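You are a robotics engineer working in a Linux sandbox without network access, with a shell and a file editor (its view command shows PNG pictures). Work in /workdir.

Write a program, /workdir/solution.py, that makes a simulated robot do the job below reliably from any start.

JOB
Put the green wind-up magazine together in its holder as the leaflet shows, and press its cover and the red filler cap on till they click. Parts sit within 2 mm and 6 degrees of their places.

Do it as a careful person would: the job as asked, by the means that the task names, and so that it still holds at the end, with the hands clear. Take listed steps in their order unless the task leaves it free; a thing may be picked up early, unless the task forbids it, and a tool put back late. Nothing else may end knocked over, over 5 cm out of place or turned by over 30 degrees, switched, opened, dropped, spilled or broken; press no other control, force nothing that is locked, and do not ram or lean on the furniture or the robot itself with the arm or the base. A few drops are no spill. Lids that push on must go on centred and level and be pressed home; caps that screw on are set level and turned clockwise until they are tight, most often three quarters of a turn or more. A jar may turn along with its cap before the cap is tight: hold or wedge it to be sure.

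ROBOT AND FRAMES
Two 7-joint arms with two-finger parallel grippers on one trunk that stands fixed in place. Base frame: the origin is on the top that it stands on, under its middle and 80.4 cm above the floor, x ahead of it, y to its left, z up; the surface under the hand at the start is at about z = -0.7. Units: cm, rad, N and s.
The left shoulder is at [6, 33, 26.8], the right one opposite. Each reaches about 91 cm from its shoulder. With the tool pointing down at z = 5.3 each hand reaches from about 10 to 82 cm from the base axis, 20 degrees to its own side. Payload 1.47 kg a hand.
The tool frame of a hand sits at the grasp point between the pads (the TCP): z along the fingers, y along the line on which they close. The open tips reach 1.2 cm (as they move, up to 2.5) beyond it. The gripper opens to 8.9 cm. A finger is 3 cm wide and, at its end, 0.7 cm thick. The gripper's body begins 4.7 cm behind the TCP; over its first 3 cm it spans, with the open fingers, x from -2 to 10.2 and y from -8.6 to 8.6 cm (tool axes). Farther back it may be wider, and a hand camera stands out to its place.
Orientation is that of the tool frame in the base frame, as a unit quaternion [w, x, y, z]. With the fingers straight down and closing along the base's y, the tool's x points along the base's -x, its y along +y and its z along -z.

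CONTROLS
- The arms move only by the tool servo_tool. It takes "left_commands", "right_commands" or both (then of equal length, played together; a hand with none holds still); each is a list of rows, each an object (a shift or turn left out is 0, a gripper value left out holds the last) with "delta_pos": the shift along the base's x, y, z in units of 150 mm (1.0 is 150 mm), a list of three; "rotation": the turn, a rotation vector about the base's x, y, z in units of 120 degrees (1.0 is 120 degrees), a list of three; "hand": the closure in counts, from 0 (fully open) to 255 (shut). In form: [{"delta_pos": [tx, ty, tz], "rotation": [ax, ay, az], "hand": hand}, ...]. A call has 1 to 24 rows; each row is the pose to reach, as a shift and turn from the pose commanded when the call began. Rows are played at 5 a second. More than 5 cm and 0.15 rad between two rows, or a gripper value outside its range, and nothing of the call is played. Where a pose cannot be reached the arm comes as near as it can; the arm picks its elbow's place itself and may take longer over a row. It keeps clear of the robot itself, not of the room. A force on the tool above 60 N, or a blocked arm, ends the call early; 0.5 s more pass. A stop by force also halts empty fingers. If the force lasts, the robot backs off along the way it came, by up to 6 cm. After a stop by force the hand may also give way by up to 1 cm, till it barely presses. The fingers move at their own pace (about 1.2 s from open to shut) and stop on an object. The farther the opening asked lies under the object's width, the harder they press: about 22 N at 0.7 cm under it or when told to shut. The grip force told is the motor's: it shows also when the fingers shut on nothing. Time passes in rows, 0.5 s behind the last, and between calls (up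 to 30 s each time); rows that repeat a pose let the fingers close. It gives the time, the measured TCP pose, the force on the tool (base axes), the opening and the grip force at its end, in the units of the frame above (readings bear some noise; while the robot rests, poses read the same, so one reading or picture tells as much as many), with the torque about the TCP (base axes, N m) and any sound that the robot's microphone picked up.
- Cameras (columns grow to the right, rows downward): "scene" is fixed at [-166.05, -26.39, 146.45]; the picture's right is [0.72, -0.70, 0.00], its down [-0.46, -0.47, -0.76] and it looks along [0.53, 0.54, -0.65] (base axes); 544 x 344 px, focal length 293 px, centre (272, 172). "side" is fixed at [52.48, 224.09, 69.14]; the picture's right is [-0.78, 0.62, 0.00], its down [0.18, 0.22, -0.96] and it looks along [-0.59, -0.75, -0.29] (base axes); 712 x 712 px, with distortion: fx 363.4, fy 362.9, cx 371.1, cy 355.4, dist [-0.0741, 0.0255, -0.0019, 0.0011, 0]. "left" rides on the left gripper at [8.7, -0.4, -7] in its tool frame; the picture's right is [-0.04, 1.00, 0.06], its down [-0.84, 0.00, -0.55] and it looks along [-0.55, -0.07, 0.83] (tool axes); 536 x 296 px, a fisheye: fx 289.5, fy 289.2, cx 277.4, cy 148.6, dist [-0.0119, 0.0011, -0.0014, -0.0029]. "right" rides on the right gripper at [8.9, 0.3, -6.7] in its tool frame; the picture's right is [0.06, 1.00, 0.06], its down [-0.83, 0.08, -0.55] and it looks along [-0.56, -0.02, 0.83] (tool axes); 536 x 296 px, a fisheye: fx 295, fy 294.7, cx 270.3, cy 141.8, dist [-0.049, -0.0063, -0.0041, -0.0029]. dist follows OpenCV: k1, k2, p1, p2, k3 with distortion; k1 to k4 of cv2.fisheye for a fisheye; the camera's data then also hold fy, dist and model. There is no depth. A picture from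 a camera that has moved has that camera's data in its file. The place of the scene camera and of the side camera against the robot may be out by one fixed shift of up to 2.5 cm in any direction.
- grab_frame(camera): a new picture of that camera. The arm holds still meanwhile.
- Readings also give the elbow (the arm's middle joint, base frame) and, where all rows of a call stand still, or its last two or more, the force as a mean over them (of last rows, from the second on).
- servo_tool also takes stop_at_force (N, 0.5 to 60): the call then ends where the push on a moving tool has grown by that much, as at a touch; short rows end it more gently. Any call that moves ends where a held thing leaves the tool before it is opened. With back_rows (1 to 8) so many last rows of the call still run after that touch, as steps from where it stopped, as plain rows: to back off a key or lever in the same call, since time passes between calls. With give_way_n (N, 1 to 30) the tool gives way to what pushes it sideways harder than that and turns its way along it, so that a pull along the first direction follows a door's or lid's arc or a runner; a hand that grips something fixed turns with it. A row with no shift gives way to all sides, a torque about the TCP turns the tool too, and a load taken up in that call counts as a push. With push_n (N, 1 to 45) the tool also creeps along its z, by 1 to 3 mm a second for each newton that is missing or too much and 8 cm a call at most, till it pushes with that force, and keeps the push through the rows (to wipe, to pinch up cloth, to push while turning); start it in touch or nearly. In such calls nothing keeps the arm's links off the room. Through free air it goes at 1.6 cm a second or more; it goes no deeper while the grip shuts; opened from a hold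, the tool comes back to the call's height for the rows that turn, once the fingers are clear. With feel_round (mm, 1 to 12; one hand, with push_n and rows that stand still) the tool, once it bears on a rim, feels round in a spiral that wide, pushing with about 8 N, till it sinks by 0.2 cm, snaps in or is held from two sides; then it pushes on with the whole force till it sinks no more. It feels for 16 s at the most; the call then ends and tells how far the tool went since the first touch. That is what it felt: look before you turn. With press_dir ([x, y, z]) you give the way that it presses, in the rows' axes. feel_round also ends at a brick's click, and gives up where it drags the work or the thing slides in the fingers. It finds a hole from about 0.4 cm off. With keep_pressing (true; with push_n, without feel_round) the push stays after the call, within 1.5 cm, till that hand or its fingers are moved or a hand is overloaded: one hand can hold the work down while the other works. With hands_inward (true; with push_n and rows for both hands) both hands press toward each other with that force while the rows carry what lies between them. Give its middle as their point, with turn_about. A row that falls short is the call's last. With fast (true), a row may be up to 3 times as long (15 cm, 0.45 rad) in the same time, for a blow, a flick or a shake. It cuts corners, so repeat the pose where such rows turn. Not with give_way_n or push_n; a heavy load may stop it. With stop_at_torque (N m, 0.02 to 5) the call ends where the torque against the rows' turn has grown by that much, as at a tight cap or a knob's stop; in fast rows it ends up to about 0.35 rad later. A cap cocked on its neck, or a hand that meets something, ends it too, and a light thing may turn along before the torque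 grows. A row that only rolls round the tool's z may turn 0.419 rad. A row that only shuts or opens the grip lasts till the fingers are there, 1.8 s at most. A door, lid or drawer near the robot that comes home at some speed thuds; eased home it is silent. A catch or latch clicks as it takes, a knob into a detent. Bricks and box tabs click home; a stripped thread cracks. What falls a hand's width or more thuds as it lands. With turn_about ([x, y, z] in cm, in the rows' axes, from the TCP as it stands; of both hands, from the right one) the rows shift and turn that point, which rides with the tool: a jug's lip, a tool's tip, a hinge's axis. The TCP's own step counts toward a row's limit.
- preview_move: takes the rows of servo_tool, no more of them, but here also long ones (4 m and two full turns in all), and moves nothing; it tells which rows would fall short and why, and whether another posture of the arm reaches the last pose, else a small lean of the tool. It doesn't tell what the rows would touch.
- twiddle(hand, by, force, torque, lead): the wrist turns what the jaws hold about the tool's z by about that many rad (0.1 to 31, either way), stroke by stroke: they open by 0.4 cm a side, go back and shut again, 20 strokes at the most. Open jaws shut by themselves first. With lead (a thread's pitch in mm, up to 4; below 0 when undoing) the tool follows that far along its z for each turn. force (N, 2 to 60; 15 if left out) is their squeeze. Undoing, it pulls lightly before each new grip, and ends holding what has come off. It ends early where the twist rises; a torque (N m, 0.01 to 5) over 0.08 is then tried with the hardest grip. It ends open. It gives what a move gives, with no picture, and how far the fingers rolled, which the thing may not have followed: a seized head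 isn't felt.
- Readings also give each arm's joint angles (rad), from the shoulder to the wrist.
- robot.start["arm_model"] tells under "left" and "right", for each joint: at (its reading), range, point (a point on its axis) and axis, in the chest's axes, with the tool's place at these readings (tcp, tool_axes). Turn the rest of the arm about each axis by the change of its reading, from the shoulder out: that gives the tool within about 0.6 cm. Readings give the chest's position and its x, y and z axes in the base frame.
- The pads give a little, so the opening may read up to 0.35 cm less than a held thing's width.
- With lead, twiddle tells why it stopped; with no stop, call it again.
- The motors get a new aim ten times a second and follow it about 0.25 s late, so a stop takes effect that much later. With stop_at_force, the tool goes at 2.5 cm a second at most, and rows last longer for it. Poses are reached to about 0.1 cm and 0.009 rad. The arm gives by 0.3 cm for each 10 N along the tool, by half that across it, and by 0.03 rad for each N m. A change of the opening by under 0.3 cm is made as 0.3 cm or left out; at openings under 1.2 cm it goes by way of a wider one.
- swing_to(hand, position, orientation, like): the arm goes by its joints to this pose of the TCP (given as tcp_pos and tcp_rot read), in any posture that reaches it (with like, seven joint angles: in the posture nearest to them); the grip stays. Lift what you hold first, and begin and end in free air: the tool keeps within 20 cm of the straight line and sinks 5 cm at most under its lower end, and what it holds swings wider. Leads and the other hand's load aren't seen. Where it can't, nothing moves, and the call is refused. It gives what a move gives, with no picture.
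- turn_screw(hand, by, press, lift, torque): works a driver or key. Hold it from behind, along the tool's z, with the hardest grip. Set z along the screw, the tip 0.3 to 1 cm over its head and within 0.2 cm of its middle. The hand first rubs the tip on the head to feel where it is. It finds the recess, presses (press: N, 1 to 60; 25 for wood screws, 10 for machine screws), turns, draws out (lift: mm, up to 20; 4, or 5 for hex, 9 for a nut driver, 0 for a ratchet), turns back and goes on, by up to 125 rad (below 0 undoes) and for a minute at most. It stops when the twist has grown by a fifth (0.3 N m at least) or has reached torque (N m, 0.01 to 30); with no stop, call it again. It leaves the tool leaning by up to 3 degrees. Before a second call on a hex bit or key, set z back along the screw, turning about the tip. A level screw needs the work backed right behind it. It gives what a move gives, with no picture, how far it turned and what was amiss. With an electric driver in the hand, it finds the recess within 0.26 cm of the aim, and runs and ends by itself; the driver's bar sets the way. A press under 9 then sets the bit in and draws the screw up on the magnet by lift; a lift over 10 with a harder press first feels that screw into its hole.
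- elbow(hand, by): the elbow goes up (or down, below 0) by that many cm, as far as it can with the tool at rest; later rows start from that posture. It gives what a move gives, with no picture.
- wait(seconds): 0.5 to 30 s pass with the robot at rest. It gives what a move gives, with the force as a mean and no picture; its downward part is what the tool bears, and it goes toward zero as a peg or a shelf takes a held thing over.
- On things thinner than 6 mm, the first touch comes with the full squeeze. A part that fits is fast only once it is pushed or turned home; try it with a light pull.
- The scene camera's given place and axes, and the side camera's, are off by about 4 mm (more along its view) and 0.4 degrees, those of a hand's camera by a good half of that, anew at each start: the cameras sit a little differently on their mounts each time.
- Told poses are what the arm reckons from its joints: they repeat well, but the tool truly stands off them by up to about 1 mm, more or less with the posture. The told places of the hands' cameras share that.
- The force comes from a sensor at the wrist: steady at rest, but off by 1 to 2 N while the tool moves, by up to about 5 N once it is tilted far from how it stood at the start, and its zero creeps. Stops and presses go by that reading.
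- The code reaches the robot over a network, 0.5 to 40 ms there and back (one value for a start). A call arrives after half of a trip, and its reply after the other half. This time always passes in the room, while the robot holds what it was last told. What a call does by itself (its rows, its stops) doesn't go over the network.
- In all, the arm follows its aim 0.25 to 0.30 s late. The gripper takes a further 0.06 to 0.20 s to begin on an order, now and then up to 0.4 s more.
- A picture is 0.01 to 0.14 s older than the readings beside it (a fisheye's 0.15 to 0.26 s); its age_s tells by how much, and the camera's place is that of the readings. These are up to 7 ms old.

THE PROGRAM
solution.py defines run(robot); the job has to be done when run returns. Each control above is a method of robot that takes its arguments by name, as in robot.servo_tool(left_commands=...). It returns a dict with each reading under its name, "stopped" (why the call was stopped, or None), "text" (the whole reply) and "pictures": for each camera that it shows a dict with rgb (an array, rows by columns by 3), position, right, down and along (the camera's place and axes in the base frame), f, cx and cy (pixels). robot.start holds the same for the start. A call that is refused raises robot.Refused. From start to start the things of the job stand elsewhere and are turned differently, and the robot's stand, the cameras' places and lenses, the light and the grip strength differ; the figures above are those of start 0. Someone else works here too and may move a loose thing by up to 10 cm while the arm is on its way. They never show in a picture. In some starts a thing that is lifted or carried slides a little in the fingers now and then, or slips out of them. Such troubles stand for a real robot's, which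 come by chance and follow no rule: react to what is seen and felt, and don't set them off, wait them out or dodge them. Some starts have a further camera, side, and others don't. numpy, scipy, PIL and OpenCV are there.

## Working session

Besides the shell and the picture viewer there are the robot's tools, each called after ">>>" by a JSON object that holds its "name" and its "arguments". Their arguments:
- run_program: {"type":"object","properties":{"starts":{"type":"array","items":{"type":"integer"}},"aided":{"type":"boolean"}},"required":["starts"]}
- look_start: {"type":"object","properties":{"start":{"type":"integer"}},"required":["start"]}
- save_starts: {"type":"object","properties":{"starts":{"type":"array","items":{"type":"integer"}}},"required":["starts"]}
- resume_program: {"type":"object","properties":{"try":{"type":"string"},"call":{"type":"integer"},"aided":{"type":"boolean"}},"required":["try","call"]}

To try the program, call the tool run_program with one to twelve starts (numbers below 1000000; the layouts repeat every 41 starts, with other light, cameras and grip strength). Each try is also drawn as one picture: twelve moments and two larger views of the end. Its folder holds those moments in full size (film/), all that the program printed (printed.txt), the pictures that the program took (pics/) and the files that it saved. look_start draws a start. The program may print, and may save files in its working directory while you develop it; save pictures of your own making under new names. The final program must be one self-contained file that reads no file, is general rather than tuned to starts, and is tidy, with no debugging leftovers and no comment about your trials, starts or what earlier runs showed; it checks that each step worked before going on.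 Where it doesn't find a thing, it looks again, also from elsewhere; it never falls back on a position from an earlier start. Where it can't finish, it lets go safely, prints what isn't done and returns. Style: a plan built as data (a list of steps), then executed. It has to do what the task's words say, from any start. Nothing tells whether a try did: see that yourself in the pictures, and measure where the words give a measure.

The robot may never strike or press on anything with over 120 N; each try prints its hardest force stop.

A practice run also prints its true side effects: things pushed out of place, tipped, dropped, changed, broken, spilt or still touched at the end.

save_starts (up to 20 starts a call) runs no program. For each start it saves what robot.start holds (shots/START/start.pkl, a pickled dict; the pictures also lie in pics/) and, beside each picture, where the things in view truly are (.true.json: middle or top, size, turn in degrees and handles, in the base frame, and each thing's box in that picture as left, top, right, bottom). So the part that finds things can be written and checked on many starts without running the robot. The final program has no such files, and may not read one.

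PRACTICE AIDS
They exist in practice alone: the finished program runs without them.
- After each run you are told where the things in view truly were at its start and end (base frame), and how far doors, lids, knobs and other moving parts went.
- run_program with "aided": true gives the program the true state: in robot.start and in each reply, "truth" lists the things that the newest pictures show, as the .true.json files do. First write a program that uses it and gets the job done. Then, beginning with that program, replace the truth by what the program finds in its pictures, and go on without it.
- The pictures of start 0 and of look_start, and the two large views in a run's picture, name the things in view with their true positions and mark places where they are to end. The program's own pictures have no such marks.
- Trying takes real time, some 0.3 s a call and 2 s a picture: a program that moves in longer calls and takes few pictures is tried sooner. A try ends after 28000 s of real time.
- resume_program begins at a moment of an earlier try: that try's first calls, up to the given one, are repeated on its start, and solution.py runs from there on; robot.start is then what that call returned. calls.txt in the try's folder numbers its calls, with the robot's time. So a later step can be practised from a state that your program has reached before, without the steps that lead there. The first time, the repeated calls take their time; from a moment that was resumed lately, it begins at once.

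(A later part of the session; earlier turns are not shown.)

```bash
cd /workdir && cat src/i_job.py
```

```text
# ---------------------------------------------------------------- assembling

@dataclass
class Seat:
    """A part's place in the shell's frame, and how the fingers fit in beside it there."""
    at: tuple
    depth: float               # of the finger tips under the part's top
    slack: float               # a part that stops higher than this has missed its seat
    grips: tuple = ((0, 0),)   # headings of the fingers' width, and offsets along it
    proud: float = 0.0         # how much higher it rests till it is pressed home
    lead: float = 0.0          # how far in front of its stop it is lowered, to be pushed back against that

    def goal(self, size):
        return Pose(np.add(self.at, (self.lead, 0, 0)) * size[[0, 0, 1]], np.eye(3))


SEATS = {
    DRUM: Seat((*PINS[1], BED), 0.8, 1.2, ((0, 0), (-0.7, 0))),
    WHEEL: Seat((*PINS[0], BED), 0.9, 1.2, ((0, 0), (0.6, -0.55), (-0.6, -0.55))),
    IDLER: Seat((*PINS[2], BED), 0.8, 1.2, ((-0.4, 0.55),)),
    FEED: Seat((*PINS[3], BED), 0.8, 1.2, ((0.5, 0), (1.1, 0.55), (-0.1, 0.55))),
    TUBE: Seat((5.82, 1.75, BED), 0.95, 0.3, lead=0.15),
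    BALLAST: Seat((5.48, -0.85, BED), 0.8, 0.3, ((np.pi / 2, 0),)),
    COVER: Seat((0, -0.04, RIM), 1.3, 0.22, proud=0.2),
    CAP: Seat((*FILLER_HOLE, RIM + COVER.top - 0.36), 0.85, 0.6, ((0, 0), (np.pi / 2, 0)), proud=0.2)}
NUDGES = ((0, -0.08), (0.1, 0), (0, 0.08), (-0.1, 0), (0.18, -0.05), (-0.18, -0.05), (0.16, 0.08))
# Leans of the hand that takes a toppled part, the turns that it can make from there, and the most room that each counts for.
RIGHTINGS = ((0.95, 1.57, np.inf), (0.65, 1.57, 2.0), (0.35, 1.3, 1.2), (0.01, 0.95, 0.9), (-0.4, 0.5, 0.6))
WIDE_PLAY, CLOSE_PLAY = 1.4, 0.55  # of the open fingers round a part, on the bench and in the magazine


@dataclass
class Move:
    """A part's move: the tool's pose in the part's frame, and the part's goal in the holder's."""
    arm: Arm
    part: Thing
    grip: Pose
    goal: Pose
    into_seat: bool

    def __post_init__(self):
        self.width = width_across(self.part, self.grip.axes)

    @property
    def held(self):
        """The part where the fingers now have it."""
        return self.part.moved_to(self.arm.pose.carry(self.grip.inverse()))


def width_across(part, axes):
    """The part's width between the fingers of a tool that has these axes in the part's frame; a toppled one's at its disc."""
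    way = np.abs(axes[:2, 1]).argmax()
    return -2 * min(solid.low[way] for solid in part.shape.solids[:1 + part.toppled]) * part.state[SCALE]


def hang(part, grip, tool):
    """How far the held part or a finger tip hangs under the TCP of the tool."""
    tips = tool.world(tip_reach(width_across(part, grip.axes)) * UP)[2] - 1.5 * abs(tool.axes[2, 0])
    return tool.position[2] - min(tips, part.moved_to(tool.carry(grip.inverse())).underside())


def hand_height(tool):
    """The height of the lowest point of the gripper's body and camera."""
    return (hand_spheres(tool, 0) @ (0, 0, 1, -1)).min()


def grip_pose(part, heading, depth, offset=0.0, pitch=0.0):
    """The tool's pose in the part's frame, with the middle of the tips' edge `depth` under the part's top."""
    axes = tool_axes(heading, pitch)
    tips = np.r_[offset * axes[:2, 0], (part.shape.top - depth) * part.state[STRETCH]]
    return Pose(tips - tip_reach(width_across(part, axes)) * axes[:, 2], axes)


def deep_grip(part, heading, off_centre, pitch):
    """The size of the patch held, and the grip, with the tips as deep as the bench and a round part's disc allow."""
    shape, edge = part.shape, np.linspace(-1.5, 1.5, 61)
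    flat = 0.03 if shape.turns == ROUND else min(1.5, width_across(part, tool_axes(heading + np.pi / 2)) / 2)
    offset = off_centre * (1.1 + flat)
    along, rise = (offset + edge) * np.cos(pitch), edge * np.sin(pitch)
    ground = np.full(len(edge), 0.3)
    if shape.turns == ROUND:
        hub, disc = shape.solids[:2]
        ground[along ** 2 < 1.2 * (disc.radius ** 2 - hub.radius ** 2)] = disc.high[2] + 0.17
    depth = shape.top - (ground - rise).max()
    patch = min(depth - rise[abs(along) <= flat].min(), flat + along[-1], flat - along[0])
    return patch, grip_pose(part, heading, depth, offset, pitch)


def any_grips(part):
    """All grips on an upright part, leaning ones too. Each comes with its worth, and the part's pose on a place on the bench."""
    headings = {ROUND: 24, 2: 4, 1: 2 if part.shape is COVER else 4}[part.shape.turns]
    headings, upright = 2 * np.pi * np.arange(headings) / headings, Pose(np.zeros(3), np.eye(3))
    for pitch, off_centre, heading in product((0, 0.25, -0.25, -0.5, 0.5, 0.75), (0, 0.5, -0.5, 1, -1), headings):
        patch, grip = deep_grip(part, heading, off_centre, pitch)
        if patch > 0.3:
            yield 4 * patch, grip, upright
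    for offset, heading in product((0, 0.55, -0.55), headings):
        yield np.inf, grip_pose(part, heading, SEATS[part.shape].depth, offset), upright


def righting_grips(part):
    """Grips on a toppled part, across a level axis about which the hand can then turn it toward its next better lie.

    Each comes with its worth, and with the part's pose over a place on the bench after that turn.
    """
    shape, axes = part.shape, part.pose.axes
    way, held = np.cross(axes[:, 2], UP), shape.solids[:2][-1]
    if shape.turns < ROUND:
        hinges = np.outer((1, -1), axes[:, int(abs(axes[2, 0]) > 0.7)])
    else:
        hinges = COMPASS[::6] @ axes[:, :2].T if part.tilt > 2.9 else [unit(way)]
    needed = part.tilt - max(tilt for tilt in shape.tilts if tilt < part.tilt - 0.5)
    centre = part.world((held.low + held.high) / 2 * UP)
    for (lean, swing, worth), clear, hinge, side in product(RIGHTINGS, (0.2, 0.6), hinges, (1, -1)):
        down = turn(-lean * hinge) @ unit(hinge[2] * hinge - UP)
        width = np.cross(side * hinge, down)
        offset = min((centre[2] - part.underside() - clear + 0.4 * down[2]) / abs(width[2]) - 1.5, 0.6)
        if hinge @ way < -0.25 or offset < -1.4:
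            continue
        tool = Pose(centre - offset * np.sign(width[2]) * width, np.c_[width, side * hinge, down])
        grip = part.pose.inverse().carry(tool)
        grip = backed_off(grip, tip_reach(width_across(part, grip.axes)) - 0.4)
        tool = Pose(np.zeros(3), turn(min(swing, needed) * hinge) @ axes).carry(grip)
        tool = tool.at_height(hang(part, grip, tool))
        if hand_height(tool) > 0.5:
            yield worth + 0.2 - clear, grip, tool.carry(grip.inverse())


def backed_off(tool, distance):
    return tool.shifted(-distance * tool.axes[:, 2])


class Job(Bench):
    """The steps of the assembly."""

    def __init__(self, robot):
        super().__init__(robot)
        self.carrying = None
        self.clicks_before = {}

    @property
    def clicks(self):
        return sum(arm.clicks for arm in self.arms)

    @property
    def carry_level(self):
        """The height at which a part's foot passes over the magazine."""
        return self.shell.world((RIM + COVER.top if COVER in self.fitted else BED + DRUM.top) * UP)[2] + 1.1

    def play(self, pose):
        return CLOSE_PLAY if self.holder.covers(pose.position, 2) else WIDE_PLAY

    def room_to_grip(self, arm, part, pose, grip):
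        """The room that arm and fingers have to take or leave the part in that pose."""
        tool, opening = pose.carry(grip), width_across(part, grip.axes) + self.play(pose)
        if hand_height(tool) < self.level + 0.4:
            return -np.inf
        room = self.space.room_at(arm, [tool, tool.shifted(4 * UP), backed_off(tool, 9)], opening)
        near = [other.spheres() for other in self.others(part.shape)
                if room > -np.inf and np.linalg.norm(other.position - pose.position) < 25]
        if not near:
            return room
        gap = gap_between(np.vstack([tip_spheres(tool, opening), hand_spheres(tool, opening)]), np.vstack(near))
        return min(room, max(6 * gap, gap))

    def seat_grips(self, part):
        """For either arm and way round: the room at the part's seat, the arm, and the grip that fits in best there."""
        def offers(arm):
            for (pitch, worth), (heading, offset) in product(LEANS.items(), seat.grips):
                grip = grip_pose(part, heading + flip * np.pi, seat.depth - 1.2 * abs(pitch), offset * (-1) ** flip, pitch)
                tool = self.holder.pose.carry(seat.goal(part.size)).carry(grip)
                yield min(worth, self.space.room_at(arm, [tool, tool.shifted(3 * UP)], width_across(part, grip.axes))), grip

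        seat, grips = SEATS[part.shape], []
        for arm, flip in product(self.arms, (0, 1)):
            if arm is not self.too_far:
                grips.append(self.choose(offers, [arm]))
        return grips

    def direct_move(self, part, grips):
        """The room, the arm and the move with which the part is best taken by one of these grips and seated."""
        def offers(arm):
            for seat_room, _, grip in (entry for entry in grips if entry[1] is arm):
                twist = arm.polar(self.holder.pose.carry(goal).carry(grip))[3]
                for same in sorted(alike, key=lambda same: abs(arm.polar(same.pose.carry(grip))[3] - twist)):
                    room = self.room_to_grip(arm, part, same.pose, grip)
                    yield min(room, seat_room), Move(arm, same, grip, goal, True)
                    if room >= AMPLE:
                        break

        goal, turns = SEATS[part.shape].goal(part.size), part.shape.turns
        alike = [part.moved_to(part.pose.turned(2 * np.pi * step / turns)) for step in range(turns)]
        return self.choose(offers)

    def best_move(self, part):
        """Straight into the seat if there is room for that; else to a place on the bench from which there is."""
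        def offers(arm):
            for worth, grip, lie in righting_grips(part) if part.toppled else any_grips(part):
                yield min(worth, self.room_to_grip(arm, part, part.pose, grip)), (grip, lie)

        room, move, grips = -np.inf, None, self.seat_grips(part.moved_to(self.holder.pose))
        if not self.perched(part.pose):
            room, _, move = self.direct_move(part, grips)
        if room < 0.9:
            wanted, arm, choice = self.choose(offers)
            wanted = min(wanted, 1.5, max(seat_room for seat_room, _, _ in grips))
            for there in self.free_places(part):
                if room + 0.3 >= wanted:
                    break
                grip, goal = choice[0], there.pose.carry(choice[1])
                spare = min(wanted, self.room_to_grip(arm, part, goal, grip))
                if spare > room + 0.3:
                    spare = min(spare, self.direct_move(there, grips)[0])
                if spare > room + 0.3:
                    room, move = spare, Move(arm, part, grip, self.holder.pose.inverse().carry(goal), False)
        if room < -1:
            self.too_far = None
            raise Trouble(f"no hand has room to take the {part.shape.name}")
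        return move

    def calibrate_cameras(self):
        moves = [self.direct_move(part, self.seat_grips(part)) for part in self.loose.values()]
        for arm in dict.fromkeys(arm for room, arm, _ in moves if room > 0):
            self.calibrate(arm)

    def check_hold(self):
        move = self.carrying
        if move.arm.opening < move.width - 0.5:
            self.carrying = None
            self.loose[move.part.shape] = move.part.moved_to(move.held.pose.at_height(self.level))
            self.upset.add(move.part.shape)
            raise Trouble(f"the {move.part.shape.name} is not in the fingers")

    def sight_part(self, part, views):
        """Measures the part in the pictures that the hand takes on its way down to it."""
        around, expected = self.others(part.shape), part.moved_to(part.pose)
        if len(views) == 1:
            measure(views, part, around)
        refine(views, part, around)
        # From close by the part lies in the hand's shadow.
        if support(views[-1:], part, around) < (0.18 if len(views) == 1 else 0.08):
            self.refuted.append(expected)
            raise Trouble(f"the {part.shape.name} is not where it was seen")

    def pick(self, move):
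        arm, part = move.arm, move.part
        opening, views = move.width + self.play(part.pose), []
        arm.set_opening(opening)
        if not self.travel(arm, part.pose.carry(backed_off(move.grip, 9))):
            raise Trouble(f"there is no way to the {part.shape.name}")
        for height in (3.0, 2.0):
            views.append(arm.look())
            self.sight_part(part, views)
            if not arm.slide(part.pose.carry(backed_off(move.grip, height)), 0.5, stop_at_force=6):
                arm.barred.append(part.pose.carry(move.grip))
                arm.slide(views[0].tool)
                raise Trouble(f"the hand could not get down to the {part.shape.name}")
        if arm.lower(part.pose.carry(move.grip), 0.0) < 0.3:
            arm.set_opening(0)
        body = part.shape.solids[0]
        least = (body.high - body.low)[np.abs(move.grip.axes[:2, 1]).argmax()] * part.state[SCALE]
        if not least - 0.3 < arm.opening < move.width + 0.3:
            arm.barred.append(part.pose.carry(move.grip))
            self.upset.add(part.shape)
            if arm.opening < 0.3:
                self.refuted.append(part)
            arm.set_opening(max(opening, arm.opening + CLOSE_PLAY))
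            raise Trouble(f"the fingers could not close on the {part.shape.name}")
        if move.into_seat:
            self.measure_grip(move)
        if not part.toppled:
            self.upset.discard(part.shape)
        self.carrying, move.width = move, arm.opening + 0.05
        self.lift(move)
        self.check_hold()

    def lift(self, move):
        move.arm.rise(self.carry_level + hang(move.part, move.grip, move.arm.aim), 1.0)

    def measure_grip(self, move):
        """Notes how the part lies in the fingers, which have squared it and centred it between them."""
        view, part = move.arm.look(), move.part
        squared = view.tool.carry(move.grip.inverse())
        along = np.cross(view.tool.axes[:, 1], UP)
        position = squared.position + along * (along @ (part.position - squared.position))
        part.state[[X, Y, YAW]] = *position[:2], turn_between(np.eye(3), squared.axes)[2]
        fit([view], [part], part.free(0.02, X, Y), (3, 2, 1.5), self.others(part.shape))
        move.grip = part.pose.inverse().carry(view.tool)
        self.loose[part.shape] = part

    def carry(self, move, tool):
        arrived = self.travel(move.arm, tool, move.grip.local(move.part.pose.local(move.part.spheres()[:, :3])))
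        self.check_hold()
        if not arrived:
            raise Trouble(f"there is no way to carry the {move.part.shape.name}")

    def let_go(self, move):
        """Opens the fingers and leaves the part where it is."""
        self.loose[move.part.shape], self.carrying = move.held, None
        move.arm.set_opening(move.width + self.play(move.held.pose))
        self.lift(move)

    def put_down(self, move, pose):
        tool = pose.carry(move.grip)
        self.carry(move, tool.at_height(self.carry_level + hang(move.part, move.grip, tool)))
        move.arm.lower(tool, 0.6, 1.0)
        self.check_hold()
        self.let_go(move)
        self.loose[move.part.shape].merit = float(not move.part.toppled)

    def sight_holder(self, view, around):
        """Corrects the holder's place for the arm's error in its present posture."""
        fit([view], [self.holder, self.shell], self.holder.free(0.1, X, Y) + self.holder.free(0.01, Z, YAW),
            (4, 3, 2, 1.5), around)

    def allow_for_slide(self, move, view):
        """Notes it if the part has slid down in the fingers."""
        held = move.held
        slide = max(np.arange(0, 1.0, 0.05), key=lambda slide: support([view], held.moved_to(held.pose.shifted(-slide * UP)), ()))
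        if slide > 0.17:
            move.grip = move.grip.shifted(slide * UP)

    def line_up(self, move):
        """Brings the part over its seat, by way of a place from which the camera sees the shell."""
        def over_seat():
            return self.holder.pose.carry(move.goal).at_height(self.carry_level).carry(move.grip)

        arm, shape = move.arm, move.part.shape
        asides = ((-2, 7.5, 0), (-2, -7.5, 0), (0, 0, 0)) if shape is COVER else ((-4, 0, 0), (-2, 0, 0), (0, 0, 0))
        lookouts = [over_seat().shifted(over_seat().axes @ aside) for aside in asides]
        self.carry(move, max(lookouts, key=lambda pose: min(1.0, self.space.room_at(arm, [pose], arm.opening))))
        view = arm.look()
        self.allow_for_slide(move, view)
        self.sight_holder(view, [*self.others(shape), move.held])
        arm.slide(over_seat(), 1.0)
        self.check_hold()

    def insert(self, move):
        def goal():
            return self.holder.pose.carry(move.goal).carry(move.grip).shifted(seat.proud * UP)

        def short():
            self.check_hold()
            return arm.pose.position[2] > goal().position[2] + seat.slack and self.clicks == self.clicks_before[shape]

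        arm, shape, seat = move.arm, move.part.shape, SEATS[move.part.shape]
        self.clicks_before[shape] = self.clicks
        arm.lower(goal(), 0.5, seat.slack)
        if short():
            self.allow_for_slide(move, arm.look())
        if short() and shape.turns == ROUND:
            arm.slide(arm.aim, rests=3, push_n=10, press_dir=[0, 0, -1], feel_round=3)
        for nudge in NUDGES:
            if short():
                nudged = goal().shifted(self.holder.pose.axes[:, :2] @ nudge)
                arm.rise(arm.aim.position[2] + 0.3)
                arm.slide(nudged.at_height(arm.aim.position[2]))
                arm.lower(nudged, 0.5, np.inf)
        if short():
            raise Trouble(f"the {shape.name} did not go in")
        if seat.lead:
            arm.slide(arm.aim.shifted(-(seat.lead + 0.4) * self.holder.pose.axes[:, 0]), 0.04, stop_at_force=3.5)
        if seat.at[:2] in PINS:
            arm.slide(arm.aim.shifted(0.2 * UP))  # or the tips would wedge between the shell's lips as they open
        self.let_go(move)

    def check_seated(self, arm, shape):
        """Feels the height of the part's top, and sees where it lies."""
        seat = SEATS[shape]
        seated = Thing(shape, self.shell.world(np.array(seat.at)), self.holder.state[YAW], self.holder.size)
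        higher = self.touch(arm, seated.world(shape.top * UP) + seat.proud * UP, 0.35)
        arm.slide(arm.aim.shifted(6 * UP), 1.0, opening=FULL_OPENING)
        view = arm.look()
        part = self.loose[shape] = seated.moved_to(seated.pose.shifted((higher + seat.proud) * UP))
        self.sight_holder(view, self.things)
        refine([view], part, self.others(shape))
        off, merit = np.hypot(*(self.shell.local(part.position) - seat.at)[:2]), support([view], part, self.things)
        if not -0.3 < higher < 0.2 or merit < 0.1 or (merit > FAIR and off > 0.2):
            self.upset.add(shape)
            raise Trouble(f"the {shape.name} does not sit in its place")
        del self.loose[shape]
        self.fitted[shape] = seated

    def seat(self, shape):
        """Takes the part to its seat, by way of a handier place if need be."""
        for _ in range(5):
            move = self.best_move(self.locate(shape))
            if move.into_seat or move.arm in self.holder_for:
                self.calibrate(move.arm)
            if not self.perched(move.part.pose):
                move.part.state[[Z, ROLL, NOD]] = self.level, 0, 0
            self.pick(move)
            if move.into_seat:
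                self.line_up(move)
                self.insert(move)
                self.check_seated(move.arm, shape)
                return
            self.put_down(move, self.holder.pose.carry(move.goal))
        raise Trouble(f"the {shape.name} could not be brought within reach of its seat")

    def press_home(self, shape):
        """Presses on the middle of the part till it clicks. One that would not click is first set on anew."""
        if shape not in self.fitted:
            self.seat(shape)
        arm, top = self.working, self.fitted[shape].world(shape.top * UP)
        self.hover(arm, [top])
        higher = self.touch(arm, top, 0.5)
        for _ in range(3):
            arm.slide(arm.aim, rests=12, push_n=45, press_dir=[0, 0, -1])
            higher = self.touch(arm, top, 0.5)
            if self.clicks > self.clicks_before[shape]:
                break
        arm.rise(top[2] + 6)
        if self.clicks == self.clicks_before[shape]:
            self.loose[shape] = self.fitted.pop(shape)
            raise Trouble(f"the {shape.name} did not click")
        if higher > 0.3:
            raise Trouble(f"the {shape.name} clicked but stands too high")

    def recover(self):
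        """Sets what is held down on the bench, and lifts the hand off the work."""
        move = self.carrying
        self.setbacks += 1
        if move:
            self.lift(move)
            places = (there.pose for there in self.free_places(move.held)
                      if self.room_to_grip(move.arm, move.part, there.pose, move.grip) >= 1.5)
            for pose in chain(islice(places, 3), [move.part.pose]):
                try:
                    self.put_down(move, pose)
                except Trouble as trouble:
                    print(f"Setting it down: {trouble}.")
                if not self.carrying:
                    break
            else:
                move.arm.lower(move.arm.aim.at_height(self.level + move.grip.position[2]), 0.6)
                self.let_go(move)
        if self.working:
            self.working.rise(self.level + 11)

    def withdraw(self):
        if self.working:
            self.travel(self.working, self.working.chain(self.working.parking)[2], least=0.5)


# ---------------------------------------------------------------- the plan

@dataclass
class Step:
    what: str
    action: callable
    arguments: tuple = ()
    tries: int = 2


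PLAN = [
    Step("find the holder", Job.find_holder),
    Step("park the arms", Job.make_room),
    Step("survey the bench", Job.survey),
    Step("calibrate the cameras", Job.calibrate_cameras, tries=3),
    *[Step(f"seat the {shape.name}", Job.seat, (shape,), 10) for shape in (DRUM, WHEEL, IDLER, FEED, TUBE, BALLAST)],
    Step("lay the cover on", Job.seat, (COVER,), 10),
    Step("press the cover till it clicks", Job.press_home, (COVER,), 3),
    Step("set the filler cap in", Job.seat, (CAP,), 10),
    Step("press the filler cap till it clicks", Job.press_home, (CAP,), 3),
]


def carry_out(job, step, robot):
    for arm in job.arms:
        arm.barred.clear()
    for _ in range(step.tries):
        try:
            step.action(job, *step.arguments)
            return True
        except (Trouble, robot.Refused) as trouble:
            print(f"Trying to {step.what}: {trouble}.")
            job.recover()
    return False


def run(robot):
    job, left = Job(robot), list(PLAN)
    while left and carry_out(job, left[0], robot):
        left.pop(0)
    job.withdraw()
    print("Not done: " + "; ".join(step.what for step in left) + "." if left else "The magazine is assembled.")
```

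```bash
cd /workdir && cat dev/h_drop.py dev/build.sh; cat dev/h_log.py
```

```text
RNG=[None];DROPPED=set();HELP=True;P_DROP=1.0
_line_up=Job.line_up
def line_up(s,move):
    sh,arm=move.part.shape,move.arm
    if RNG[0] is None: RNG[0]=np.random.default_rng(int(abs(s.holder.state[:3].sum())*1e4))
    R=RNG[0]
    if sh in DROPPED or R.random()>P_DROP: DROPPED.add(sh);return _line_up(s,move)
    DROPPED.add(sh);tool=s.holder.pose.carry(move.goal).at_height(s.carry_level).carry(move.grip)
    for k in range(60):
        if k%20==0: bench=R.random()<.6 and sh is not COVER
        if bench:
            P=[t.position for t in s.free_places(move.part,[0])];p=P[R.integers(len(P))]
            spin=turn(tool.axes[:,1 if sh.turns==ROUND or sh is BALLAST else 0]*R.choice([-1,1])*R.uniform(1.0,1.35))
            pose=Pose(np.r_[p[:2],s.level+7.5],spin@tool.axes)
            if sh.turns==ROUND: pose=pose.turned(R.uniform(-1.5,1.5))
        else: pose=Pose(np.r_[s.holder.world(R.uniform(-1,1,3)*(10,5.2,0))[:2],tool.position[2]],tool.axes)
        if s.space.room_at(arm,[pose],arm.opening,NO_LOAD)>1.5 and hand_height(pose)>s.level+3.5: break
    else: return _line_up(s,move)
    s.carry(move,pose);log('DROP',sh.name,'bench' if bench else 'holder');arm.set_opening(move.width+1.2);arm.rest();arm.rise(arm.aim.position[2]+2);arm.set_opening(0);s.check_hold()
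Job.line_up=line_up
_best_lie=best_lie
def best_lie(O,like,M,around):
    return _best_lie(O,like,M[np.linalg.norm(M-TRUTH[like.shape.name]['centre'],axis=1)<1.5] if HELP else M,around)
_co=carry_out
def carry_out(job,step,robot):
    step.tries=min(step.tries,5)
    if step.what.startswith('press') and step.arguments[0] not in job.fitted: return True
    ok=_co(job,step,robot)
    if not ok: log('GAVE UP',step.what)
    return ok or bool(step.arguments)
def print(*a,**k): log('PRINT',*a)
#!/bin/bash
# usage: dev/build.sh [dev hook files...]
cd /workdir
python - "$@" <<'P'
import sys,glob
parts=[open(f).read().rstrip()+'\n' for f in sorted(glob.glob('src/*.py'))+sys.argv[1:]]
open('solution.py','w').write('\n\n'.join(parts))
open('dev/sol.py','w').write('\n\n'.join(parts[:len(glob.glob('src/*.py'))]))
P
python -m py_compile solution.py && wc -l solution.py
import pickle,time,traceback,sys
np.set_printoptions(precision=3,suppress=True,linewidth=200)
TRUTH={};TAG=['first'];COUNT=[0];LOG=open('log.txt','w');J=[None];SPY=[None]
def log(*a): print(*a,file=LOG,flush=True)
def note_truth(o):
    for x in o.get('truth') or []: TRUTH[x['name']]=x
class Spy:
    def __init__(s,r): s.r=r;s.start=r.start;s.Refused=r.Refused;note_truth(r.start);s.n=0;s.last=r.start;SPY[0]=s
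    def __getattr__(s,name):
        def call(**k):
            try: o=getattr(s.r,name)(**k)
            except s.r.Refused as e: log('REFUSED',name,e);pickle.dump((k,{a:v for a,v in s.last.items() if a.startswith(('left_','right_'))}),open('refused.p','ab'));raise
            s.n+=1;note_truth(o)
            if 'left_tcp_pos' in o: s.last=o
            ex={a:v for a,v in o.items() if a not in('text','pictures','truth','t','stops so far') and v is not None and not a.startswith(('left_','right_','chest','head')) and 'joints allow' not in a}
            h=k.get('hand') or k.get('camera') or('left' if 'left_commands' in k else 'right')
            if name=='grab_frame':
                COUNT[0]+=1;L=s.last;log(f'  #{s.n} pic {COUNT[0]:03d}_{TAG[0]}');j=J[0]
                pickle.dump(dict(pic=o['pictures'][h],hand=h,T=dict(TRUTH),read={a:v for a,v in L.items() if a.startswith(('left_','right_','chest'))},me={a.side:a.mount_error.copy() for a in j.arms},
                  things={t.shape.name:t.state.copy() for t in j.things if t},grip=j.carrying and (j.carrying.part.shape.name,j.carrying.grip.position,j.carrying.grip.axes)),open(f'{COUNT[0]:03d}_{TAG[0]}.pkl','wb'))
                m=j.carrying
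                if m and m.part.shape.name in TRUTH: log(' inhand',terr(m.part.moved_to(m.arm.pose.carry(m.grip.inverse())),m.arm.pose.axes))
            elif name=='preview_move': log(f'  #{s.n} preview',ex)
            elif name!='wait' or ex: log(f'  #{s.n} t{o["t"]} {name[:5]} {h[0]}',o[h+'_tcp_pos'],'F',o[h+'_contact_force'],'w',o[h+'_opening'],o[h+'_grip_force'],{a:v for a,v in k.items() if a not in('hand','position','orientation','like','seconds') and 'commands' not in a} or '',ex or '')
            return o
        return call
def terr(p,axes=np.eye(3)):
    t=TRUTH.get('green magazine shell' if p.shape is HOLDER else p.shape.name)
    if not t: return ''
    e=(np.r_[t['centre'][:2],t['foot_top_z'][0]]-p.position if p.tilt<.1 and t['tilt']<6 else t['centre']-p.middle)@axes
    return 'true-%.2f,%.2f,%.2f'.replace('-',' ')%tuple(e)+(' yaw %.0f'%np.degrees(wrap((np.radians(t['yaw'])-p.state[YAW])*(p.shape.turns%23))/(p.shape.turns%23)) if p.shape.turns<ROUND or p.shape is HOLDER else '')+(' TILT %s'%t['tilt'] if t['tilt'] else '')
def wrapm(c,n,after,before=None):
    f=getattr(c,n) if c else globals()[n]
    def g(*a,**k):
        t=time.process_time();b=before and before(*a);r=f(*a,**k);m=after(r,b,*a)
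        if m is not None: log(n,m,'(%.1fs)'%(time.process_time()-t))
        return r
    setattr(c,n,g) if c else globals().__setitem__(n,g)
wrapm(Space,'route',lambda r,b,s,arm,goal,load:'%s %s room %.1f n%d'%(arm.side,goal.position.round(),r[0],len(r[1])) if r[0]<2 else None)
wrapm(None,'find_part',lambda r,b,O,like,*a:f"{like.shape.name} [{r[0]:.2f}] {terr(r[1]) if r[1] else 'NONE'}")
wrapm(None,'support',lambda r,b,V,t,a:'%s %s %.2f %s'%(sys._getframe(2).f_code.co_name,t.shape.name,r,terr(t)) if sys._getframe(2).f_code.co_name not in('find_part','<lambda>','<genexpr>') else None)
wrapm(None,'best_lie',lambda r,b,V,l,M,a:'%dv %.2f tilt %.0f z %.1f %s'%(len(V),r[0],np.degrees(r[1].tilt),r[1].underside()-J[0].level,terr(r[1])))
wrapm(Job,'allow_for_slide',lambda r,b,s,m,v:'%.2f'%(m.grip.position[2]-b) if m.grip.position[2]!=b else None,lambda s,m,v:m.grip.position[2])
wrapm(None,'measure',lambda r,b,V,p,*a:'seat off %s yaw %.3f'%((J[0].shell.local(p.position)-SEATS[p.shape].at),wrap(p.state[3]-J[0].holder.state[3])) if sys._getframe(2).f_code.co_name=='check_seated' else None)
wrapm(None,'calibrate',lambda r,b,V,h,*a:f'{len(V)} views {r:.2f} {h.state[:6]} {terr(h)} me {V[-1].mount_error}')
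wrapm(Job,'best_move',lambda m,b,s,p:'%s %s seat=%s room %.1f pitch %.2f %s'%(p.shape.name,m.arm.side,m.into_seat,s.room_to_grip(m.arm,m.part,m.part.pose,m.grip),m.part.pose.carry(m.grip).axes[2,0],'RIGHTING'*int(p.toppled)))
wrapm(Job,'measure_grip',lambda r,b,s,m:f'{m.grip.inverse().position-b} w {m.arm.opening-m.width:.2f}',lambda s,m:m.grip.inverse().position)
wrapm(Job,'sight_holder',lambda r,b,s,*a:f'{(s.holder.state-b)[:4]}',lambda s,*a:s.holder.state.copy())
wrapm(Arm,'lower',lambda r,b,s,g,*t:'%s %.2f xy %s'%(sys._getframe(2).f_code.co_name,r,(s.pose.position-g.position)[:2]))
_carry_out=carry_out
def carry_out(job,step,robot):
    J[0]=job;w=step.what.split();TAG[0]={'find':'first','survey':'over','calibrate':'cal'}.get(w[0]) or (step.arguments[0].name.replace(' gear','').split()[-1] if step.arguments else w[0])
    log('=====',step.what,'#%d'%SPY[0].n);r=_carry_out(job,step,robot)
    if step.arguments and step.arguments[0] in job.fitted: log('RESULT',terr(job.fitted[step.arguments[0]],job.holder.pose.axes))
    return r
_run=run
def run(robot):
    try: _run(Spy(robot))
    except Exception: log(traceback.format_exc());raise
    log('END calls',SPY[0].n,'t',SPY[0].last['t'],'cpu %.0f'%time.process_time(),'MB',__import__('resource').getrusage(0).ru_maxrss//1024)
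_print=print
def print(*a,**k):
    _print(*a,**k)
    if not k: log('PRINT',*a)
```

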